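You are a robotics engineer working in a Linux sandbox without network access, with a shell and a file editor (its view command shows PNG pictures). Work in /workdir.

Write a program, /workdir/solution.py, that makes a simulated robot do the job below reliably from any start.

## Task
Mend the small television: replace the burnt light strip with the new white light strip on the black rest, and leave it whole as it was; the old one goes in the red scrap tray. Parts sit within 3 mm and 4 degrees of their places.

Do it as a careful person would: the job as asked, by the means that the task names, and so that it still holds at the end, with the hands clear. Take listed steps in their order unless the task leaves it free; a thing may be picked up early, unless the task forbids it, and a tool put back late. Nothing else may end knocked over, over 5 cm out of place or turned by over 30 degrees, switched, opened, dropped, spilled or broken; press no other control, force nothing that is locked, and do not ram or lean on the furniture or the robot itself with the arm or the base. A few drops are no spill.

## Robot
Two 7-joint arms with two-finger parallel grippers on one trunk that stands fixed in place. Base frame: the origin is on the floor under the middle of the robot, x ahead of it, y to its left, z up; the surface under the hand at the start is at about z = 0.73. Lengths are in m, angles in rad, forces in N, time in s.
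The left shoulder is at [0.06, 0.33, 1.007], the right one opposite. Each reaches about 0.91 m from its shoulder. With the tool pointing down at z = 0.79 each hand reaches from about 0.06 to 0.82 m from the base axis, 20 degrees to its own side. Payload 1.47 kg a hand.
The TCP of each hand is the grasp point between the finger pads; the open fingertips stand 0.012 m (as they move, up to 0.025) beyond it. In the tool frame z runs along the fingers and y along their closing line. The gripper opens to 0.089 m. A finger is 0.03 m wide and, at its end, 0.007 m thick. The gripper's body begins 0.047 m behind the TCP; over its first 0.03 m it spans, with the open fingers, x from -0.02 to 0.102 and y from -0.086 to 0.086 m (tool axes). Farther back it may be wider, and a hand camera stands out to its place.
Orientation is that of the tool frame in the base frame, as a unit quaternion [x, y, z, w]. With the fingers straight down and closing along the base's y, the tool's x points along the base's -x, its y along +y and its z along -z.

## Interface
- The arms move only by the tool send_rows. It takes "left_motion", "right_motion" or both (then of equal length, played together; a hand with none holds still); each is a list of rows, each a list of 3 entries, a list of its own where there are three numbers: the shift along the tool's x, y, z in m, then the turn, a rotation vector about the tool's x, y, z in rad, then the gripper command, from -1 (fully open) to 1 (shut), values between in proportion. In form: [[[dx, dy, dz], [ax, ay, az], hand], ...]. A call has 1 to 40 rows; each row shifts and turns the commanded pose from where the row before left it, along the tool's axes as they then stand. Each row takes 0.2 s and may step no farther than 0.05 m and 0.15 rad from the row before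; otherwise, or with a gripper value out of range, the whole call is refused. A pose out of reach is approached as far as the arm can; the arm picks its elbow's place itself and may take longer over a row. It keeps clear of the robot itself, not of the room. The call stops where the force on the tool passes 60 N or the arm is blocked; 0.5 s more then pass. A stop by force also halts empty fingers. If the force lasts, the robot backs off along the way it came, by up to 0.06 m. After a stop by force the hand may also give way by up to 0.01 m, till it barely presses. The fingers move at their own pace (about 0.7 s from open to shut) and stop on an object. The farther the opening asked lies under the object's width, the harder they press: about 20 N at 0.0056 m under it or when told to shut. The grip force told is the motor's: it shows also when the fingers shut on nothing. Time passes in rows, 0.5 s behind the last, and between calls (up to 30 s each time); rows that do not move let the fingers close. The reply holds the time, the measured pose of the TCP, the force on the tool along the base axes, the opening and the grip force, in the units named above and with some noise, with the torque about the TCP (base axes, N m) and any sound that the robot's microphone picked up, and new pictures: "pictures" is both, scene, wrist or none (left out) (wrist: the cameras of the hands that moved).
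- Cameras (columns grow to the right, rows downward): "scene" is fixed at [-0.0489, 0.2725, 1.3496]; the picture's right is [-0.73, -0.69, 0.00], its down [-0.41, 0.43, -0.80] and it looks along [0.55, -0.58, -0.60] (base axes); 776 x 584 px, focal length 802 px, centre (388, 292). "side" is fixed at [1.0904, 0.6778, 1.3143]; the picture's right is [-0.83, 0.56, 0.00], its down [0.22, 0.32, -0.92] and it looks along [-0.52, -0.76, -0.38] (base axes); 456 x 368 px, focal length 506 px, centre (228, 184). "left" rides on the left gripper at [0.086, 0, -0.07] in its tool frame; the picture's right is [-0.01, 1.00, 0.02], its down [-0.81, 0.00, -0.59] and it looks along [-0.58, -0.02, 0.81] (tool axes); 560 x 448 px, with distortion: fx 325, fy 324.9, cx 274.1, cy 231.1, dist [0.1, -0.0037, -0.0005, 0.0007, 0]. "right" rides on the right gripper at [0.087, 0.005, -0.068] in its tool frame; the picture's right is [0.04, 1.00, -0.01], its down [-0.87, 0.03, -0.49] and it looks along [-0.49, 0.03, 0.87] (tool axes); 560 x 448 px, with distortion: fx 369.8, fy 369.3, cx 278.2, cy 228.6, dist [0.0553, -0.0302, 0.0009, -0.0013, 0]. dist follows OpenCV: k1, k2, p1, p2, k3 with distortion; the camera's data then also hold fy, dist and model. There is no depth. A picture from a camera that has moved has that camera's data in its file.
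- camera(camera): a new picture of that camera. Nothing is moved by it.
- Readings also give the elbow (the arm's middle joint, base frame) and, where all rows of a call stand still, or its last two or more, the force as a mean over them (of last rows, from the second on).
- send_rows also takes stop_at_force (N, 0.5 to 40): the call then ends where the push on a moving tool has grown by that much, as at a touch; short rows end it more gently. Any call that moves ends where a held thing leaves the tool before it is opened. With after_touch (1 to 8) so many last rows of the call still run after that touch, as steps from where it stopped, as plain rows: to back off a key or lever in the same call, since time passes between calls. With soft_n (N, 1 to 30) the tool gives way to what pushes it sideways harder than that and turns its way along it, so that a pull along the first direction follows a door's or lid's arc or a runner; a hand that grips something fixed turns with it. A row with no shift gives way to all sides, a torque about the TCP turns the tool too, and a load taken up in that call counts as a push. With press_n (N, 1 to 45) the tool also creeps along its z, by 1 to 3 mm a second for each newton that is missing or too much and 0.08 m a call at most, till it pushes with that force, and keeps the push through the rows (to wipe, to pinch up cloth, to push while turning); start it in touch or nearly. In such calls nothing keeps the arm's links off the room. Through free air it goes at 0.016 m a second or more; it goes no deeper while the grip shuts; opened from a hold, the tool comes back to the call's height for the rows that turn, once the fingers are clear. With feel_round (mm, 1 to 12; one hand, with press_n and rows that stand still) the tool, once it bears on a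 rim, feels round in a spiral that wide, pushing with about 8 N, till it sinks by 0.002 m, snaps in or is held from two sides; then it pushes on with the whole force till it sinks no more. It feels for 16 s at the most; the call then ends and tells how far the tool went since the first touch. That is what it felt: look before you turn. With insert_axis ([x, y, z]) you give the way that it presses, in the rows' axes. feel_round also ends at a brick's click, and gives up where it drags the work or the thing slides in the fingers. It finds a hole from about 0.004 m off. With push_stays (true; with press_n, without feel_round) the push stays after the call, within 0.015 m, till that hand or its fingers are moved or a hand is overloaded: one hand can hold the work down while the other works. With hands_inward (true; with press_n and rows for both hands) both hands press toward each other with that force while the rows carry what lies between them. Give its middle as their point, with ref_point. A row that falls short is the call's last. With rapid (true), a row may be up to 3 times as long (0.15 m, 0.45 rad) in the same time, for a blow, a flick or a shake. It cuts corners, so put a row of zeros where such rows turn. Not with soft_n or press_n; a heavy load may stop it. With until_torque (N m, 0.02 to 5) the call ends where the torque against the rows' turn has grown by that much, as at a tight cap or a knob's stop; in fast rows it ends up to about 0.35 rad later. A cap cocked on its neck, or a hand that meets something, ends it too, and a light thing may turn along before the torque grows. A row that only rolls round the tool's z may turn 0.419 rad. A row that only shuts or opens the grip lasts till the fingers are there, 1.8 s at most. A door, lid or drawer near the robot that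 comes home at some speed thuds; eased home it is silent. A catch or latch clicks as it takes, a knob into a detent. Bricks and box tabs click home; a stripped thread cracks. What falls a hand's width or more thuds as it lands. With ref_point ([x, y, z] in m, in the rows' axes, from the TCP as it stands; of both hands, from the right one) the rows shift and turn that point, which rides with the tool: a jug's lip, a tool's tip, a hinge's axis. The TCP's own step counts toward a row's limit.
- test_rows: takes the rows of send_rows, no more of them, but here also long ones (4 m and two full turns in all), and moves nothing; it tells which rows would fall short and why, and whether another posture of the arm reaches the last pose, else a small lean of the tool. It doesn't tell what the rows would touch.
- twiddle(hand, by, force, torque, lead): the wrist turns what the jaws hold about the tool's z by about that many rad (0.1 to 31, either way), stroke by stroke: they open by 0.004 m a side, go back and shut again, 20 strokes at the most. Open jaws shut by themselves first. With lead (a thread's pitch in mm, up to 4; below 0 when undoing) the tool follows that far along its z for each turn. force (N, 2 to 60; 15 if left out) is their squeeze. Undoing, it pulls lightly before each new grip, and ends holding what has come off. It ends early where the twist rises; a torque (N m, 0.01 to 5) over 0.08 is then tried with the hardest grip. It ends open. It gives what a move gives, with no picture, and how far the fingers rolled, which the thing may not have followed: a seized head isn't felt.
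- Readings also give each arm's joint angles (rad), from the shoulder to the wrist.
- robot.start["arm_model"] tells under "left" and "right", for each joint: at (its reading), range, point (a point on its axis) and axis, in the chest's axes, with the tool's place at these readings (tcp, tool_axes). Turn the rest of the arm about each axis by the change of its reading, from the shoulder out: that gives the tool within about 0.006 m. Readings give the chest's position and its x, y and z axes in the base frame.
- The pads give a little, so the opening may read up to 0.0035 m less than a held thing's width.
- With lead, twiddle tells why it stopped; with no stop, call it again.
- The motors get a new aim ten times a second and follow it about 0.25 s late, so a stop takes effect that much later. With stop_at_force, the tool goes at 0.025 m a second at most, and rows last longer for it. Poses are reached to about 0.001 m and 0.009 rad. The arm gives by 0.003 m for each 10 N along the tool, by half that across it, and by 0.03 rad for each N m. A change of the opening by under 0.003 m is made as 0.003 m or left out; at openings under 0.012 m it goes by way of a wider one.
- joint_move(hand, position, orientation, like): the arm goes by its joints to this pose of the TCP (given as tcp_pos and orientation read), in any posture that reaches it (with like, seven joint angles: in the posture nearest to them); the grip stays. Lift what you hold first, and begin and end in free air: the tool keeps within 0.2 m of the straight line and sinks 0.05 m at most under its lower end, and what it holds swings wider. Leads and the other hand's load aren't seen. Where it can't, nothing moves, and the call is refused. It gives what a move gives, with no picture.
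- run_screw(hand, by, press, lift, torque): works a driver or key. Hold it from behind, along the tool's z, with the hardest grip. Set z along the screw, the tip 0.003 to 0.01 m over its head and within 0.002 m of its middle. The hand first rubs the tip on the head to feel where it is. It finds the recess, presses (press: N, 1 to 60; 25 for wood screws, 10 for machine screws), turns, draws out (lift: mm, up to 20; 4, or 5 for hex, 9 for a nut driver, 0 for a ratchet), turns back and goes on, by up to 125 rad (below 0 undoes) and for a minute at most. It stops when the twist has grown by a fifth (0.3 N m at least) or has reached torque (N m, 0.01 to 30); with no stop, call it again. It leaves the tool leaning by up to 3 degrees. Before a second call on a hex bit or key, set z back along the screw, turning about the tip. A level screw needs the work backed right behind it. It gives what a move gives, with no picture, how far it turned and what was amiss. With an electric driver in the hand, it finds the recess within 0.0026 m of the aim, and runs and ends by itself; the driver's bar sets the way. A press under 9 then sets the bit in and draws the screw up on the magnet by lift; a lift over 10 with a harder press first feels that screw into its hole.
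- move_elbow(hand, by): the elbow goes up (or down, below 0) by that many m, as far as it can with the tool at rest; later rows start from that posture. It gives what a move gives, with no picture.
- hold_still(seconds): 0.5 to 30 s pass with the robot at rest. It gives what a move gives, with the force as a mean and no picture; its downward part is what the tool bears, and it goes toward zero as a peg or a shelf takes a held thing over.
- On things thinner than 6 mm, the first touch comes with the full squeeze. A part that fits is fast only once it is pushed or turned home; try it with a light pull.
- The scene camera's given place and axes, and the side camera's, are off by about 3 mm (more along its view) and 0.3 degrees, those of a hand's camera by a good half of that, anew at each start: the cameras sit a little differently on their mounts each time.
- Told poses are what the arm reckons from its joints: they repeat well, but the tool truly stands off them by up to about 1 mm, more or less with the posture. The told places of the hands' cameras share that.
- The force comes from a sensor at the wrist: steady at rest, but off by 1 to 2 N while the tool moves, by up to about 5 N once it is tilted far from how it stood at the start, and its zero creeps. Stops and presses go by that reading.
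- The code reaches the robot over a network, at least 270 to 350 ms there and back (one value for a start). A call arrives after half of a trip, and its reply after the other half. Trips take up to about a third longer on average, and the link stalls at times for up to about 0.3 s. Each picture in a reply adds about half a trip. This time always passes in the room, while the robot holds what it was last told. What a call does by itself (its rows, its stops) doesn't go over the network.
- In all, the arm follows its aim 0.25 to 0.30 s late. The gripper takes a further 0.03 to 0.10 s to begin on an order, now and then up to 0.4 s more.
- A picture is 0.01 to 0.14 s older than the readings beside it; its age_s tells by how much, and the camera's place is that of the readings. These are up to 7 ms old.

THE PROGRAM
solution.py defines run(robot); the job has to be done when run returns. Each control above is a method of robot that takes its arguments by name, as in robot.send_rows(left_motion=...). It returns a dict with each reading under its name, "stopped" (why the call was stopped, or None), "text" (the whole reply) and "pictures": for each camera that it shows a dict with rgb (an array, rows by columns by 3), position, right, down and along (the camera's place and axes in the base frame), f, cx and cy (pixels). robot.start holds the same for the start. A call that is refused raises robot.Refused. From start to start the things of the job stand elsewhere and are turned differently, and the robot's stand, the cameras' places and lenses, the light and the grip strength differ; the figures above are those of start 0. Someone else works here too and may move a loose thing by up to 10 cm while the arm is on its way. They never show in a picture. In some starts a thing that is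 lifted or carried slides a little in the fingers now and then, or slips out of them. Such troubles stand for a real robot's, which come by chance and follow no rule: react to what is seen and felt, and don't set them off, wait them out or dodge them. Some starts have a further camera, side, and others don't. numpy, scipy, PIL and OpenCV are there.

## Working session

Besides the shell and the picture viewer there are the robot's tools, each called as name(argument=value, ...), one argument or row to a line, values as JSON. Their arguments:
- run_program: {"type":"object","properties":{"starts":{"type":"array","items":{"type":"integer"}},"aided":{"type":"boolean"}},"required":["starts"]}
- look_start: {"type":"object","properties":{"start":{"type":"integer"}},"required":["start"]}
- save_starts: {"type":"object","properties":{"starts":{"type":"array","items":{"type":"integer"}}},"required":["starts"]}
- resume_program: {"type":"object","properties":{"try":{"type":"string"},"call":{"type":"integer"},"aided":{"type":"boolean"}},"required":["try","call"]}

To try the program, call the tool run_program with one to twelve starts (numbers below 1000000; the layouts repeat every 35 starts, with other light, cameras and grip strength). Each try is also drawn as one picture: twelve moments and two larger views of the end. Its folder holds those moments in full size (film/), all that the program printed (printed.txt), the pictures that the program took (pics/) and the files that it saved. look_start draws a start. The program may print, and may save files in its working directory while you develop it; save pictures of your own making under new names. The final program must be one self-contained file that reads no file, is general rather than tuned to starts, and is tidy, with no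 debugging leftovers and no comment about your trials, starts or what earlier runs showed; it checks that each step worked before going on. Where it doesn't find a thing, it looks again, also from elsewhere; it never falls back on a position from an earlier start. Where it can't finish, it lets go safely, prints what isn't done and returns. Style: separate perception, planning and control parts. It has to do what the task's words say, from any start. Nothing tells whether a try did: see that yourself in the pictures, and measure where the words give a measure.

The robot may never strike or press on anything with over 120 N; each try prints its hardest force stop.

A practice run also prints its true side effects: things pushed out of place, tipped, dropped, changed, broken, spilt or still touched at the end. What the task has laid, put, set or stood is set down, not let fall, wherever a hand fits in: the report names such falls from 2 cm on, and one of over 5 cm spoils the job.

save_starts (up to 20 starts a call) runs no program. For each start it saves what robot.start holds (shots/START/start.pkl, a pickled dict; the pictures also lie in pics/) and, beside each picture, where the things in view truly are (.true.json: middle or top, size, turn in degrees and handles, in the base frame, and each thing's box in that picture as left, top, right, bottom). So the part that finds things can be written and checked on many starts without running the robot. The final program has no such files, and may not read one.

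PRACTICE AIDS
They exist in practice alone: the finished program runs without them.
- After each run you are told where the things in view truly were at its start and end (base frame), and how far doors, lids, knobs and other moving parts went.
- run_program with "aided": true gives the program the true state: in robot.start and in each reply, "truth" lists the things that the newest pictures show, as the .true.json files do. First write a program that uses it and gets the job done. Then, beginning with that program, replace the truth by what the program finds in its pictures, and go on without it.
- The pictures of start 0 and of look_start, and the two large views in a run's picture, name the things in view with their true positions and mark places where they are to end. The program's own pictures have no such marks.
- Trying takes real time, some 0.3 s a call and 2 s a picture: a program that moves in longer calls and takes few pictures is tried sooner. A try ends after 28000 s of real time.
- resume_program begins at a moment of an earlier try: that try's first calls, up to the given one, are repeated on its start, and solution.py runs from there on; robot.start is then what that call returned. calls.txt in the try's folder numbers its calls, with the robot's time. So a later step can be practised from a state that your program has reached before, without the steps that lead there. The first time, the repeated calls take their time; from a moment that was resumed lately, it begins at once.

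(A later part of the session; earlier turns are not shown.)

```bash
cd /workdir && cat src/10_geometry.py src/20_view.py
```

```text
import contextlib
import functools
import itertools
from dataclasses import dataclass

import cv2
import numpy as np
from scipy import fft
from scipy.spatial import ConvexHull
from scipy.spatial.distance import cdist
from scipy.spatial.transform import Rotation

# =============================================================================
# Geometry: poses are 4 x 4 matrices, lengths are in m
# =============================================================================

X, Y, Z = np.eye(3)
HANDS = ("left", "right")
SIDE = {"left": 1.0, "right": -1.0}
OTHER = {"left": "right", "right": "left"}
FULL_OPENING = 0.0889
FINGER_HALF_WIDTH = 0.015


def pose_of(rotation, position):
    pose = np.eye(4)
    pose[:3, :3], pose[:3, 3] = rotation, position
    return pose


def shift(x=0.0, y=0.0, z=0.0):
    return pose_of(np.eye(3), (x, y, z))


def turn(axis, angle=1.0):
    return pose_of(cv2.Rodrigues(np.asarray(axis, float) * angle)[0], (0, 0, 0))


def inverse(pose):
    return pose_of(pose[:3, :3].T, -pose[:3, :3].T @ pose[:3, 3])


def apply(pose, points):
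    return np.asarray(points) @ pose[:3, :3].T + pose[:3, 3]


def rotation_vector(rotation):
    return Rotation.from_matrix(rotation[:3, :3]).as_rotvec()


def yaw_of(pose):
    return np.arctan2(-pose[0, 1], pose[1, 1])


def tilt_of(pose):
    return np.arccos(np.clip(pose[2, 2], -1, 1))


def level(position, yaw):
    return shift(*position) @ turn(Z, yaw)


def unit(vectors):
    return vectors / np.maximum(np.linalg.norm(vectors, axis=-1, keepdims=True), 1e-12)


def difference(pose, other):
    """Distance and angle between two poses."""
    return (np.linalg.norm(pose[:3, 3] - other[:3, 3]),
            np.linalg.norm(rotation_vector(inverse(pose) @ other)))


def facing(pose, like):
    """Of the two alike-looking poses of a symmetric part, the one turned most like `like`."""
    return pose if pose[:3, 1] @ like[:3, 1] >= 0 else pose @ turn(Z, np.pi)


def raised(pose, height):
    return shift(z=height) @ pose


def between(pose, other, share):
    turned = pose @ turn(rotation_vector(inverse(pose) @ other), share)
    return pose_of(turned[:3, :3], (1 - share) * pose[:3, 3] + share * other[:3, 3])


def steps_between(pose, other, count):
    return [between(pose, other, share) for share in np.linspace(0, 1, count + 1)]


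def box_corners(xs, ys, zs):
    return np.array(list(itertools.product(xs, ys, zs)), float)


def box_surface(box, spacing):
    """Points all over the faces of an (xs, ys, zs) box."""
    points = box_corners(*(np.linspace(low, high, int((high - low) / spacing) + 2) for low, high in box))
    return points[np.isclose(points[:, :, None], np.array(box)).any((1, 2))]


def grown(box, margin):
    return np.array(box) + (-margin, margin)


def tip_length(opening):
    """How far the fingertips stand beyond the TCP; they swing on 55 mm links."""
    return np.sqrt(0.055 ** 2 - (opening / 2 - 0.009) ** 2) - 0.030


def hand_boxes(opening):
    """A hand's shape in the tool frame as (xs, ys, zs) boxes: six for the fingers, then camera and body."""
    pad, tip, half = opening / 2, tip_length(opening), FINGER_HALF_WIDTH
    fingers = [((-half, half), sorted((side * pad, side * (pad + thickness))), zs) for side in (1, -1)
               for thickness, zs in ((0.007, (tip - 0.018, tip)), (0.015, (tip - 0.04, tip - 0.018)),
                                     (0.042, (-0.077, tip - 0.04)))]
    return fingers + [((0.055, 0.115), (-0.028, 0.028), (-0.11, -0.05)), ((0.04, 0.1), (-0.02, 0.02), (-0.17, -0.11)),
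                      ((-0.06, 0.04), (-0.065, 0.065), (-0.18, -0.077)), ((-0.02, 0.02), (-0.05, 0.05), (-0.077, -0.047))]


@functools.lru_cache
def hand_points(opening, spacing):
    return np.vstack([box_surface(box, spacing) for box in hand_boxes(opening)])


def downward(yaw, lean=0.0):
    """A tool that points down, leaning about its closing line; a positive lean lifts the camera's side."""
    return turn(Z, yaw) @ turn(Y, np.pi + lean)


class Trouble(Exception):
    """A step can't be done, or it didn't work."""


# =============================================================================
# Perception
# =============================================================================

class View:
    """One picture with its camera; a hand's picture also knows the tool's pose and opening."""

    def __init__(self, picture, tool=None, opening=None, mount_error=np.eye(4)):
        self.rgb = np.asarray(picture["rgb"], np.float32)
        self.tool, self.opening = tool, opening
        axes = np.column_stack([picture[key] for key in ("right", "down", "along")])
        self.camera = pose_of(Rotation.from_matrix(axes).as_matrix(), picture["position"])
        self.focal = np.array([picture["f"], picture.get("fy", picture["f"])], float)
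        self.centre = np.array([picture["cx"], picture["cy"]], float) - 0.5
        self.distortion = np.array(picture.get("dist", np.zeros(5)), float)
        self.open_area = np.zeros(self.rgb.shape[:2], np.uint8)
        self.open_area[4:-4, 4:-4] = 1
        self._channels = {}
        if tool is not None:
            self.camera = tool @ mount_error @ inverse(tool) @ self.camera
            for box in hand_boxes(opening)[:6]:
                self.hide(apply(tool, box_corners(*grown(box, 0.001))))

    @property
    def eye(self):
        return self.camera[:3, 3]

    def project(self, points, camera=None):
        """Pixels of points; those well outside the field of view land far off the picture."""
        local = apply(inverse(self.camera if camera is None else camera), points)
        depth = np.maximum(local[..., 2], 1e-3)
        x, y = np.clip(local[..., 0] / depth, -5, 5), np.clip(local[..., 1] / depth, -5, 5)
        k1, k2, p1, p2, k3 = self.distortion
        r2 = np.minimum(x * x + y * y, 1.7)
        radial = 1 + r2 * (k1 + r2 * (k2 + r2 * k3))
        bent = np.stack([x * radial + 2 * p1 * x * y + p2 * (r2 + 2 * x * x),
                         y * radial + 2 * p2 * x * y + p1 * (r2 + 2 * y * y)], -1)
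        return bent * self.focal + self.centre

    def on_plane(self, pixel, height):
        """The point at this height that a pixel shows."""
        bent = ((np.asarray(pixel, float) - self.centre) / self.focal).reshape(1, 1, 2)
        straight = cv2.undistortPoints(bent, np.eye(3), self.distortion).ravel()
        ray = self.camera[:3, :3] @ np.append(straight, 1.0)
        return self.eye + ray * (height - self.eye[2]) / ray[2]

    def hide(self, corners):
        """Leave out of all measurements what a convex body covers."""
        hull = cv2.convexHull(np.rint(self.project(corners)).astype(np.int32))
        cv2.fillConvexPoly(self.open_area, hull, 0)

    def hide_balls(self, balls):
        depths = apply(inverse(self.camera), balls[:, :3])[:, 2]
        for pixel, radius, depth in zip(self.project(balls[:, :3]), balls[:, 3], depths):
            if depth > radius:
                cv2.circle(self.open_area, np.rint(pixel).astype(int).tolist(), int(self.focal[0] * radius / depth), 0, -1)

    def frames(self, points, camera=None, border=12):
        """Whether all the points lie inside the picture."""
        pixels = self.project(points, camera)
        return bool(np.all((pixels > border) & (pixels < np.array(self.open_area.shape[::-1]) - border)))

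    def shows(self, pixels):
        rows, columns = self.open_area.shape
        return self.open_area[np.clip(np.rint(pixels[..., 1]), 0, rows - 1).astype(int),
                              np.clip(np.rint(pixels[..., 0]), 0, columns - 1).astype(int)] > 0

    def channel(self, weights):
        """A mix of the logarithms of red, green and blue, so that the exposure drops out of its steps."""
        if weights not in self._channels:
            self._channels[weights] = np.log(self.rgb + 20) @ np.float32(weights)
        return self._channels[weights]


def sample(image, pixels):
    flat = pixels.reshape(len(pixels), -1, 2).astype(np.float32)
    values = cv2.remap(image, flat, None, cv2.INTER_LINEAR, borderMode=cv2.BORDER_REPLICATE)
    return values.reshape(pixels.shape[:-1] + image.shape[2:])


BRIGHTNESS, REDNESS, BLUENESS = (0.3, 0.4, 0.3), (1.0, -1.0, 0.0), (-1.0, 0.0, 1.0)


@dataclass
class Edges:
    """Points on a part's edges, with the edge's direction and the side on which the channel is higher."""
    points: np.ndarray
    tangents: np.ndarray
    uphill: np.ndarray

    def __add__(self, other):
        return Edges(*(np.vstack(pair) for pair in zip(vars(self).values(), vars(other).values())))

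    def __getitem__(self, chosen):
        return Edges(self.points[chosen], self.tangents[chosen], self.uphill[chosen])

    def moved(self, pose):
        return Edges(apply(pose, self.points), self.tangents @ pose[:3, :3].T, self.uphill @ pose[:3, :3].T)


NO_EDGES = Edges(*np.zeros((3, 0, 3)))


def circle(middle, radius, count=10):
    """A level circle round a dark spot."""
    angles = np.arange(count) * 2 * np.pi / count
    outward = np.column_stack([np.cos(angles), np.sin(angles), np.zeros(count)])
    return Edges(middle + radius * outward, np.cross(Z, outward), outward)


def line(start, end, uphill, spacing):
    start, end = np.array(start, float), np.array(end, float)
    count = max(2, round(np.linalg.norm(end - start) / spacing))
    points = np.linspace(start, end, count + 2)[1:-1]
    return Edges(points, np.tile(unit(end - start), (count, 1)), np.tile(uphill, (count, 1)).astype(float))


@dataclass
class Matches:
    """Where one view shows a model's edge points, and which of them it could have shown."""
    view: View
    edges: Edges
    pixels: np.ndarray
    normals: np.ndarray
    expected: Edges


def match_edges(view, edges, pose, weights, reach, least_step=0.02):
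    """Look across each edge, `reach` pixels to either side, for a step of the right sign."""
    placed = edges.moved(pose)
    pixels = view.project(placed.points)
    along = unit(view.project(placed.points + 1e-3 * placed.tangents) - pixels)
    normals = along[:, ::-1] * (1, -1)
    normals *= np.sign(np.sum(normals * (view.project(placed.points + 1e-3 * placed.uphill) - pixels), 1))[:, None]
    seen = view.shows(pixels) & view.shows(pixels + reach * normals) & view.shows(pixels - reach * normals)
    edges, pixels, along, normals = edges[seen], pixels[seen], along[seen], normals[seen]
    if not seen.any():
        return Matches(view, edges, pixels, normals, edges)
    offsets = np.arange(-reach - 1.5, reach + 1.6, 0.5)
    grid = (pixels[:, None, None] + offsets[None, :, None, None] * normals[:, None, None]
            + np.arange(-2, 3)[None, None, :, None] * along[:, None, None])
    colours = sample(view.rgb, grid).mean(2)
    ahead, behind, offsets = colours[:, 4:], colours[:, :-4], offsets[2:-2]
    steps = np.log((ahead + 20) / (behind + 20)) @ weights
    is_peak = (steps[:, 1:-1] >= steps[:, :-2]) & (steps[:, 1:-1] >= steps[:, 2:])
    merit = np.sqrt(np.maximum(steps[:, 1:-1], 0)) * is_peak * np.exp(-0.5 * (offsets[1:-1] / reach) ** 2)
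    index, best = np.arange(len(pixels)), merit.argmax(1) + 1
    # The step's middle is taken in plain intensities: logarithms would draw it to the dark side.
    mix = weights / (ahead[index, best] + behind[index, best] + 40)
    slopes = np.einsum("nkc,nc->nk", ahead - behind, mix) * (np.abs(offsets - offsets[best, None]) <= 1.5)
    slopes = np.maximum(slopes - 0.5 * slopes.max(1, keepdims=True), 1e-9)
    found = pixels + normals * (slopes @ offsets / slopes.sum(1))[:, None]
    good = (merit.max(1) > 0) & (steps[index, best] > least_step)
    return Matches(view, edges[good], found[good], normals[good], edges)


def robust_solve(residuals, freedom, prior, tolerance):
    """Gauss-Newton on pixel residuals, with each unknown held near `prior` by its `freedom`."""
    values = np.zeros(len(freedom))
    start = residuals(values)
    jacobian = np.column_stack([(residuals(1e-5 * axis) - start) / 1e-5 for axis in np.eye(len(freedom))])
    stiffness = 1 / np.maximum(freedom, 1e-7) ** 2
    errors = start
    for width in tolerance * np.array([3, 2, 1.5, 1, 1, 1]):
        weighted = jacobian.T / (1 + (errors / width) ** 2) ** 2
        values = np.linalg.solve(weighted @ jacobian + np.diag(stiffness), stiffness * prior - weighted @ start)
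        errors = start + jacobian @ values
    return values, errors


def nudge(values):
    """A small shift, turn and growth as one matrix."""
    return shift(*values[:3]) @ turn(values[3:6]) @ np.diag([1 + values[6]] * 3 + [1])


def pixel_errors(matches, pose):
    return np.concatenate([np.sum((m.view.project(apply(pose, m.edges.points)) - m.pixels) * m.normals, 1)
                           for m in matches])


def finger_outline():
    """The outline of the open fingertips as the hand's own camera sees it, in the tool frame."""
    pad, tip, back, front = FULL_OPENING / 2, 0.0106, -0.0152, 0.0144
    edges = NO_EDGES
    for side in (1, -1):
        inner, outer = side * pad, side * (pad + 0.0071)
        edges += line((-0.011, inner, tip), (0.011, inner, tip), -side * Y, 0.0015)
        edges += line((back, inner, tip - 0.005), (back, inner, tip - 0.022), -side * Y, 0.0015)
        edges += line((front, inner + side * 0.002, tip), (front, outer - side * 0.0006, tip), Z, 0.0007)
        edges += line((0.015, outer, tip - 0.004), (0.015, outer, tip - 0.014), side * Y, 0.0015)
    return edges


def measure_mount_error(pictures, tools):
    """How a hand's camera sits off its told place, from where it sees its own open fingers."""
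    views = [View(picture) for picture in pictures]
    for view, tool in zip(views, tools):
        view.camera = inverse(tool) @ view.camera
    best, best_share = np.eye(4), 0.0
    for depth in (0.0, -0.005, 0.005):
        pose = shift(-0.6 * depth, 0, 0.8 * depth)
        for reach in (14, 8, 4, 2):
            matches = [match_edges(view, finger_outline(), pose, BRIGHTNESS, reach, 0.1) for view in views]
            step, errors = robust_solve(lambda values: pixel_errors(matches, pose @ shift(*values)),
                                        np.full(3, 0.01), np.zeros(3), reach / 3)
            pose = pose @ shift(*step)
        share = np.sum(np.abs(errors) < 0.7) / max(1, sum(len(m.expected.points) for m in matches))
        if share > best_share:
            best, best_share = inverse(pose), share
    return best, best_share


class TopView:
    """A level grid on which pictures are laid out as if seen from straight above."""

    def __init__(self, middle, radius, cell):
        self.cell = cell
        self.xs, self.ys = (middle[i] + np.arange(-radius, radius, cell) for i in (0, 1))

    def pixels(self, view, plane):
        """Pixels of the grid's points; `plane` is the pose of the grid."""
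        xs, ys = np.meshgrid(self.xs, self.ys, indexing="ij")
        return view.project(apply(plane, np.stack([xs, ys, np.zeros_like(xs)], -1)))

    def cells(self, points):
        index = np.rint((np.asarray(points)[..., :2] - (self.xs[0], self.ys[0])) / self.cell).astype(int)
        index = np.clip(index, 0, (len(self.xs) - 1, len(self.ys) - 1))
        return index[..., 0], index[..., 1]
```

```bash
cd /workdir && cat src/30_parts.py src/35_finding.py
```

```text
# --- What the parts look like. Sizes are nominal; one measured factor scales them all. ---

def rectangle(half, uphill_inward, spacing, middle=(0, 0, 0)):
    """The four sides of a level rectangle, each with its outward direction."""
    for across, along in ((X, Y), (Y, X)):
        for outward in (across, -across):
            mid, reach = middle + outward * np.append(half, 0), along * np.append(half, 0)
            yield line(mid - reach, mid + reach, -outward if uphill_inward else outward, spacing), outward


def wall_angle(edges, wall_normal, depth, eye):
    """Under what angle an eye sees the wall below each edge point; negative where it is hidden."""
    sight = eye - edges.points
    return depth * (sight @ wall_normal) / np.sum(sight ** 2, 1)


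def typical(views, points, weights):
    """The median of a channel over those points that the views show; NaN if they show none."""
    values = []
    for view in views:
        pixels = view.project(points)
        values.extend(sample(view.channel(weights), pixels)[view.shows(pixels)])
    return np.median(values) if values else np.nan


class Part:
    """A part's long axis is its y; `pose` is where it was last known to be."""
    channel = BRIGHTNESS
    search_cell = 0.0025
    least_support = 40
    edge_tolerance = 0.0003
    pose = None

    def __init__(self, name, scale, half, heights):
        self.name, self.scale = name, scale
        self.half = scale * np.array(half)
        self.bottom, self.top = scale * np.array(heights)

    def edges(self, eye=None):
        """The edges to be seen from `eye`, which is given in the part's frame."""
        raise NotImplementedError

    def plausible(self, views, pose):
        """Whether the colours at this pose are the part's."""
        return True

    def box(self):
        return (-self.half[0], self.half[0]), (-self.half[1], self.half[1]), (self.bottom, self.top)

    def blocks(self):
        """The boxes that a hand has to stay out of."""
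        return [self.box()]

    def covers(self, points, margin=0.0):
        """Whether points lie within the part's outline, as seen from above."""
        return bool(np.all(np.abs(apply(inverse(self.pose), points)[..., :2]) < self.half + margin))

    def corners(self, pose=None, margin=0.0):
        xs, ys, zs = self.box()
        return apply(self.pose if pose is None else pose, box_corners(*grown((xs, ys), margin), zs))


class Hollow(Part):
    """A floor with a rim round it; the origin is in the middle, level with the rim's top."""

    def __init__(self, name, scale, half, height, rim, depth):
        super().__init__(name, scale, half, (-height, 0.0))
        self.rim, self.depth = scale * rim, scale * depth

    def blocks(self):
        (xs, ys, zs), (x, y) = self.box(), self.half - self.rim
        return [(xs, ys, (zs[0], -self.depth)), ((xs[0], -x), ys, zs), ((x, xs[1]), ys, zs),
                (xs, (ys[0], -y), zs), (xs, (y, ys[1]), zs)]


class Panel(Hollow):
    """A sheet in a bright frame; when it is home, its top lies `seat_height` above the case's rim."""

    def __init__(self, name, scale, half, height, rim, depth, side_height, seat_height, dark):
        super().__init__(name, scale, half, height, rim, depth)
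        self.side_height, self.seat_height, self.dark = scale * side_height, scale * seat_height, dark
        self.grip_width = self.rim

    def edges(self, eye=None):
        found = NO_EDGES
        for half, sign, depth in ((self.half, 1, self.side_height), (self.half - self.rim, -1, self.depth)):
            for side, outward in rectangle(half, sign > 0, 0.005):
                if eye is not None:    # a wall seen as a sliver would blur the edge above it
                    angle = wall_angle(side, sign * outward, depth, eye)
                    side = side[(angle < 0.001) | (angle > 0.012)]
                found += side
        return found

    def plausible(self, views, pose):
        ring = sum((side for side, _ in rectangle(self.half - self.rim / 2, True, 0.02)), NO_EDGES).points
        rim, sheet = (typical(views, apply(pose, points), BRIGHTNESS) for points in (ring, 0.55 * ring))
        return np.isnan(rim - sheet) or (rim - sheet > 0.35) == self.dark


def screen_part(scale):
    return Panel("screen", scale, (0.0837, 0.1327), height=0.029, rim=0.0137, depth=0.009,
                 side_height=0.029, seat_height=0.023, dark=True)


def diffuser_part(scale):
    return Panel("diffuser", scale, (0.080, 0.129), height=0.017, rim=0.009, depth=0.010,
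                 side_height=0.012, seat_height=0.012, dark=False)


class Strip(Part):
    """A light strip; the origin is in the middle of the board's upper face."""
    search_cell = 0.0015
    least_support = 22
    PADS = (-0.066, -0.022, 0.022, 0.066)
    LENSES = (-0.09, 0.0, 0.09)

    def __init__(self, scale, burnt):
        super().__init__("burnt strip" if burnt else "new strip", scale, (0.009, 0.110), (-0.002, 0.0077))
        self.burnt, self.grip_width = burnt, scale * 0.015
        self.outline_shows = not burnt    # the white board's does, until it is over the case's white floor

    def blocks(self):
        (xs, ys, _), lens = self.box(), np.array([-0.5, 0.5]) * self.grip_width
        return [(xs, ys, (self.bottom, 0.0))] + [(lens, lens + y * self.scale, (0.0, self.top)) for y in self.LENSES]

    def pads(self):
        size, spots = self.scale * np.array([0.00355, 0.00448]), self.scale * np.array(self.PADS)
        return sum((side for y in spots for side, _ in rectangle(size, False, 0.0025, y * Y)), NO_EDGES)

    def edges(self, eye=None):
        found, lenses = self.pads(), self.scale * np.array(self.LENSES)
        if not self.burnt:
            found = sum((circle(y * Y + self.top * Z, 0.00195 * self.scale) for y in lenses), found)
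        elif eye is None:    # the soot round the lenses is good enough for a search
            found = sum((circle(y * Y, 0.0085 * self.scale) for y in lenses), found)
        if self.outline_shows:
            outline = sum((side for side, _ in rectangle(self.half, True, 0.004)), NO_EDGES)
            found += outline[np.abs(outline.points[:, 1:2] - lenses).min(1) > 0.012]
        return found

    def shade(self, views, pose, channel, xs=(-0.0065, 0.0065), ys=PADS, z=0.0):
        """A channel's value at these spots; by default that of the bare board."""
        return typical(views, apply(pose, self.scale * box_corners(xs, ys, (z,))), channel)

    def plausible(self, views, pose):
        shade = functools.partial(self.shade, views, pose)
        pads_are_copper = shade(REDNESS, (0,)) > shade(REDNESS) + 0.05
        if not self.burnt:
            return pads_are_copper
        spots = [shade(BRIGHTNESS, (-0.0025, 0.0025), (y,), 0.003 * (y in self.LENSES)) for y in self.PADS + self.LENSES]
        darker = shade(BRIGHTNESS, (0,), (-0.055, -0.034, 0.034, 0.055)) - np.array(spots)
        return not pads_are_copper and shade(BLUENESS) < -0.2 and np.sum(darker > 0.15) >= 3 + 2 * np.sum(darker <= 0.15)


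class Post(Part):
    """A support post, a cylinder with a pointed top; the origin is in the middle of its foot."""
    channel = BLUENESS
    least_support = 16

    def __init__(self, scale):
        super().__init__("post", scale, (0.007, 0.007), (0.0, 0.0184))
        self.grip_width = scale * 0.014
        rings = ((0.007, 0.0), (0.007, 0.013), (0.001, 0.0184))
        self.skin = scale * np.vstack([circle(height * Z, radius, 36).points for radius, height in rings])

    def edges(self, eye=None):
        middle = self.skin.mean(0)
        sight, *across = np.linalg.svd([middle - eye])[2]
        rays = self.skin - eye
        flat = 1000 * (rays @ np.transpose(across)) / (rays @ sight)[:, None]
        corners = self.skin[cv2.convexHull(flat.astype(np.float32), returnPoints=False).ravel()]
        following = np.roll(corners, 1, 0)
        points = (corners + following) / 2
        return Edges(points, unit(following - corners), unit(middle - points))


class Case(Hollow):
    """The open case, with a seat for a strip on either side (-1, 1) and a pin at either end of each."""
    search_cell = 0.002
    least_support = 20

    def __init__(self, scale):
        super().__init__("case", scale, (0.080, 0.129), height=0.038, rim=0.004, depth=0.026)
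        self.strip = Strip(scale, burnt=False)
        self.filled_seats = (-1, 1)
        self.pin_height = scale * 0.007    # above a seated strip

    def seat(self, side):
        return shift(side * 0.038 * self.scale, 0, -self.strip.bottom - self.depth)

    def pin(self, side, end):
        """Where a post's foot is when the post is home."""
        return self.seat(side) @ shift(y=end * 0.045 * self.scale)

    def lane(self, end):
        """Where a loose post can stand between the strips."""
        return shift(0, end * 0.08 * self.scale, -self.depth)

    def holds_strip_at(self, pose):
        """Whether a strip at this pose would lie along one of those that the case holds."""
        across = apply(inverse(self.pose) @ pose, (0.05 * Y, -0.05 * Y))[:, 0]
        return self.covers(pose[:3, 3]) and any(np.allclose(across, self.seat(side)[0, 3], atol=0.01)
                                                for side in self.filled_seats)

    def edges(self, eye=None):
        found = sum((self.strip.pads().moved(self.seat(side)) for side in self.filled_seats), NO_EDGES)
        for side, outward in rectangle(self.half - self.rim, True, 0.005):
            if eye is not None and wall_angle(side, -outward, 1.0, eye)[0] > 0:
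                side = side.moved(shift(z=-0.002 * self.scale))    # the white lining ends below the rim
            found += side
        return found

    def plausible(self, views, pose):
        return not self.filled_seats or any(self.strip.plausible(views, pose @ self.seat(side))
                                            for side in self.filled_seats)


class Tray(Hollow):
    channel = REDNESS
    least_support = 25
    edge_tolerance = 0.0013    # its rim is round

    def __init__(self, scale):
        super().__init__("scrap tray", scale, (0.035, 0.130), height=0.022, rim=0.003, depth=0.018)

    def edges(self, eye=None):
        found = NO_EDGES
        for side, outward in rectangle(self.half, True, 0.006):
            if eye is not None:
                wall_shows = wall_angle(side, outward, 1.0, eye)[0] > 0
                side = side.moved(shift(z=self.bottom + 0.0015 if wall_shows else -0.0015))
            found += side
        return found

    def plausible(self, views, pose):
        floor = box_corners((-0.02, 0.02), np.linspace(-0.1, 0.1, 6), (-self.depth / 2,))
        return typical(views, apply(pose, floor), REDNESS) > 0.4


# --- Finding a part: a coarse search over a plane, then a fit of its edges in the pictures. ---

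# What a fit may change: shifts along and turns about the part's axes, and its size.
LEVEL_AT_HEIGHT = np.array([1, 1, 0, 0, 0, 8, 0])
LEVEL = np.array([1, 1, 1, 0, 0, 8, 0])
ANY_POSE = np.array([1, 1, 1, 8, 8, 8, 0])
ANY_SIZE = np.array([0, 0, 0, 0, 0, 0, 8])


@dataclass
class Sighting:
    pose: np.ndarray
    growth: float    # size relative to the model
    support: int     # edge points that the pictures confirm
    share: float     # ... as a share of those in view, along or across the part, whichever is less
    whole: bool      # whether edges both along and across the part were in view


def fit(part, views, guess, freedom, slack=0.005):
    """Refine a pose that is at most about `slack` off."""
    pose, total = guess, np.zeros(7)
    for fraction in (1, 0.7, 0.45, 0.25, 0.1, 0):
        matches, reaches = [], []
        for view in views:
            pixels_per_metre = view.focal[0] / np.linalg.norm(view.eye - pose[:3, 3])
            reaches.append(np.clip(round(fraction * slack * pixels_per_metre), 3, 30))
            edges = part.edges(apply(np.linalg.inv(pose), view.eye))
            matches.append(match_edges(view, edges, pose, part.channel, reaches[-1]))
        if sum(len(m.pixels) for m in matches) < 10:
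            return Sighting(guess, 1.0, 0, 0.0, False)
        step, errors = robust_solve(lambda values: pixel_errors(matches, pose @ nudge(values)),
                                    freedom * slack / 2, -total, max(reaches) / 2.5)
        pose, total = pose @ nudge(step), total + step
    confirmed = sum((m.edges for m in matches), NO_EDGES)[np.abs(errors) < max(1.2, part.edge_tolerance * pixels_per_metre)]
    found, expected = (np.bincount(np.abs(edges.tangents[:, 1]) > 0.5, minlength=2)
                       for edges in (confirmed, sum((m.expected for m in matches), NO_EDGES)))
    growth, in_view = np.linalg.norm(pose[:3, 0]), expected >= 5
    return Sighting(pose_of(pose[:3, :3] / growth, pose[:3, 3]), growth, found.sum(),
                    np.min(found[in_view] / expected[in_view], initial=1.0), in_view.all())


def slope_field(part, views, grid, plane):
    """Directions in which the part's channel rises on a plane, as complex numbers of at most unit size."""
    field, count = 0j, 0.0
    for view in views:
        pixels = grid.pixels(view, plane)
        image = cv2.GaussianBlur(sample(view.channel(part.channel), pixels), (0, 0), 0.9)
        seen = cv2.erode(view.shows(pixels).astype(np.uint8), np.ones((5, 5)))
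        along_x, along_y = np.gradient(image)
        slope = along_x + 1j * along_y
        field, count = field + seen * slope / (np.abs(slope) + 0.04), count + seen
    return (field / np.sqrt(np.maximum(count, 1))).astype(np.complex64)


def search(part, views, plane, radius, yaw_range=np.pi / 2, count=3):
    """The likeliest poses, with scores, within `radius` of a plane's origin and `yaw_range` of its axes."""
    grid = TopView((0, 0), radius + np.linalg.norm(part.half) + 0.005, part.search_cell)
    size = (fft.next_fast_len(len(grid.xs)),) * 2
    spectrum = fft.fft2(slope_field(part, views, grid, plane), size)
    near = np.hypot(grid.xs[:, None], grid.ys) <= radius
    edges, peaks = part.edges(), []
    for yaw in np.arange(-yaw_range, yaw_range, np.radians(1.5)):
        turned, pattern = edges.moved(turn(Z, yaw)), np.zeros(size, np.complex64)
        cells = np.rint(turned.points[:, :2] / grid.cell).astype(int)
        np.add.at(pattern, tuple(cells.T), turned.uphill[:, 0] + 1j * turned.uphill[:, 1])
        scores = fft.ifft2(spectrum * np.conj(fft.fft2(pattern))).real[:len(near), :len(near)] * near
        i, j = np.unravel_index(scores.argmax(), scores.shape)
        peaks.append((scores[i, j] / len(cells), plane @ level((grid.xs[i], grid.ys[j], 0), yaw)))
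    distinct = []
    for score, pose in sorted(peaks, key=lambda peak: -peak[0]):
        gaps = [difference(pose, other) for _, other in distinct]
        if len(distinct) < count and all(distance > 0.008 or angle > 0.1 for distance, angle in gaps):
            distinct.append((score, pose))
    return distinct


def best_sighting(part, views, guesses, freedom, slack=0.005, least_share=0.6, partly=False):
    """The best supported fit that looks like the part, or None. With `partly`, its ends may be out of view."""
    def merit(sighting):
        return sighting.support * sighting.share * (sighting.whole or partly)

    sightings = [fit(part, views, guess, freedom, slack) for guess in guesses]
    if sightings and max(sightings, key=merit).share < 0.85:    # a fit may have caught on a neighbouring edge
        guess = guesses[np.argmax([merit(sighting) for sighting in sightings])]
        sightings += [fit(part, views, guess @ shift(*slack * way), freedom, 0.7 * slack) for way in (X, -X, Y, -Y)]
    return max((s for s in sightings if merit(s) and s.share >= least_share and s.support >= part.least_support
                and part.plausible(views, s.pose)), key=merit, default=None)


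def spot_screen(view, plane, radius):
    """The screen as it would be if it lay in `plane`, whatever its size; None if the view doesn't show it."""
    peaks = []
    for scale in (0.88, 0.92, 0.96, 1.0, 1.04, 1.08, 1.12):
        part = screen_part(scale)
        part.search_cell = 0.005
        peaks += [(score, pose, part) for score, pose in search(part, [view], plane, radius, count=1)]
    _, guess, part = max(peaks, key=lambda peak: peak[0])
    sighting = best_sighting(part, [view], [guess], LEVEL_AT_HEIGHT + ANY_SIZE, 0.008)
    if sighting:
        sighting.growth *= part.scale
    return sighting


def measure_screen(views, near):
    """The screen's pose and size, from where the lines of sight of two views to its middle meet."""
    sightings = [spot_screen(view, near, 0.15) for view in views]
    if not all(sightings):
        return None
    rays = [s.pose[:3, 3] - view.eye for s, view in zip(sightings, views)]
    stretch = np.linalg.lstsq(np.column_stack([rays[0], -rays[1]]), views[1].eye - views[0].eye, rcond=None)[0][0]
    scale = sightings[0].growth * stretch
    guess = pose_of(sightings[0].pose[:3, :3], views[0].eye + stretch * rays[0])
    sighting = best_sighting(screen_part(scale), views, [guess], LEVEL + ANY_SIZE)
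    if sighting:
        sighting.growth *= scale
    return sighting


def blue_spots(view, case, height):
    """Where, at this height, the blue things inside the case would stand."""
    floor = apply(case.pose, box_corners(*grown(case.box()[:2], -0.006), (-case.depth, -0.008)))
    inside = np.zeros_like(view.open_area)
    cv2.fillConvexPoly(inside, cv2.convexHull(np.rint(view.project(floor)).astype(np.int32)), 1)
    inside = (inside & view.open_area) > 0
    if not inside.any():
        return []
    blueness = cv2.blur(view.channel(BLUENESS), (3, 3))
    blue = inside & (blueness > np.median(blueness[inside]) + 0.2)
    _, _, stats, middles = cv2.connectedComponentsWithStats(blue.astype(np.uint8))
    return [view.on_plane(middle, height) for middle, stat in zip(middles[1:], stats[1:]) if stat[-1] > 80]


class Bench:
    """What is known of the work place: the table's height, the bare parts of its mat, and the parts."""

    def __init__(self, screen_pose, scale):
        self.screen, self.diffuser, self.case = screen_part(scale), diffuser_part(scale), Case(scale)
        self.old_strip, self.new_strip, self.tray = Strip(scale, True), Strip(scale, False), Tray(scale)
        self.posts = {(side, end): Post(scale) for side in (-1, 1) for end in (-1, 1)}
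        self.screen.pose = screen_pose
        self.case.pose = raised(screen_pose, -self.screen.seat_height)
        self.in_set = [self.case, self.screen]    # the parts that move when the case moves
        self.table = self.case.pose[2, 3] + self.case.bottom
        self.grid = TopView(screen_pose[:2, 3], 0.7, 0.005)
        self.bare_mat = self.bare = None

    def placed_parts(self):
        parts = self.screen, self.diffuser, self.case, self.old_strip, self.new_strip, self.tray, *self.posts.values()
        return [part for part in parts if part.pose is not None]

    def note(self, part, pose):
        """Record where a part was seen. The case, or a panel on it, also tells where the rest of the set is."""
        if part in self.in_set and isinstance(part, Hollow):
            change = self.on_table(part, pose) @ inverse(self.on_table(part, part.pose))
            for other in self.in_set:
                other.pose = change @ other.pose
        part.pose = pose

    def put_in_set(self, part, place):
        part.pose = self.case.pose @ place
        if part not in self.in_set:
            self.in_set.append(part)

    def take_from_set(self, part):
        if part in self.in_set:
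            self.in_set.remove(part)

    def on_table(self, part, pose):
        return level((*pose[:2, 3], self.table - part.bottom), yaw_of(pose))

    def fallen(self, part):
        """Where a part that has left the fingers is likely to lie."""
        if part in self.in_set:
            return part.pose
        floors = [self.table]
        for other in (self.case, self.screen, self.diffuser, self.tray):
            if other is not part and other.pose is not None and other.covers(part.pose[:3, 3]):
                floors.append(other.pose[2, 3] - (0.0 if isinstance(part, Panel) else other.depth))
        return level((*part.pose[:2, 3], min(part.pose[2, 3], max(floors) - part.bottom)), yaw_of(part.pose))

    def guesses(self, part, views, near, radius):
        """Rough poses of what looks like the part, within a radius and at the heights where it may lie."""
        if isinstance(part, Post):
            floor = self.case.pose[2, 3] - self.case.depth
            others = [post.pose[:2, 3] for post in self.posts.values() if post is not part]
            return [level((*spot[:2], floor), yaw_of(near)) for spot in blue_spots(views[0], self.case, floor + part.top / 2)
                    if cdist([spot[:2]], others).min() > 0.01]
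        heights = [near[2, 3]]
        if part not in self.in_set and part is not self.tray:
            lying = self.table - part.bottom
            heights += [height for height in (lying + 0.005, lying + 0.03) if abs(height - near[2, 3]) > 0.01]
        return [pose for height in heights
                for _, pose in search(part, views, level((*near[:2, 3], height), yaw_of(near)), radius)
                if not (part is self.new_strip and self.case.holds_strip_at(pose))]

    def map_mat(self, views):
        """Mark where the views show the blue mat that lies round the set, and the bare wood just beside it."""
        places = np.stack(np.meshgrid(self.grid.xs, self.grid.ys, [0.0], indexing="ij"), -1)[:, :, 0]
        from_set = (np.abs(apply(inverse(self.case.pose), places)[..., :2]) - self.case.half).max(-1)
        labels = cv2.connectedComponents(self.same_hue(views, (from_set > 0.02) & (from_set < 0.2), blue=True))[1]
        self.bare_mat = np.isin(labels, labels[(from_set < 0.15) & (labels > 0)])
        from_mat = cv2.distanceTransform(np.uint8(~self.bare_mat), cv2.DIST_L2, 3) * self.grid.cell
        wood = self.same_hue(views, (from_mat > 0.04) & (from_mat < 0.11), blue=False) & (from_mat < 0.07)
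        self.bare = cv2.morphologyEx(wood | self.bare_mat, cv2.MORPH_CLOSE, np.ones((3, 3)))

    def same_hue(self, views, region, blue):
        """The cells that some view shows in the usual bluish, or else reddish, hue of a region."""
        alike = np.zeros(region.shape, np.uint8)
        for view in views:
            pixels = self.grid.pixels(view, shift(z=self.table))
            colours = np.log(sample(cv2.blur(view.rgb, (3, 3)), pixels) + 6)
            hue, seen = colours[..., :0:-1] - colours[..., :1], view.shows(pixels)
            samples = hue[seen & region & (hue[..., 0] > 0.15 if blue else hue[..., 0] < -0.25)]
            if len(samples) > 200:
                usual = np.median(samples, 0)
                alike |= seen & (np.linalg.norm(hue - usual, axis=-1) < 0.05 + (0.3 if blue else 0.2) * abs(usual[0]))
        return cv2.morphologyEx(cv2.morphologyEx(alike, cv2.MORPH_CLOSE, np.ones((2, 2))), cv2.MORPH_OPEN, np.ones((5, 5)))
```

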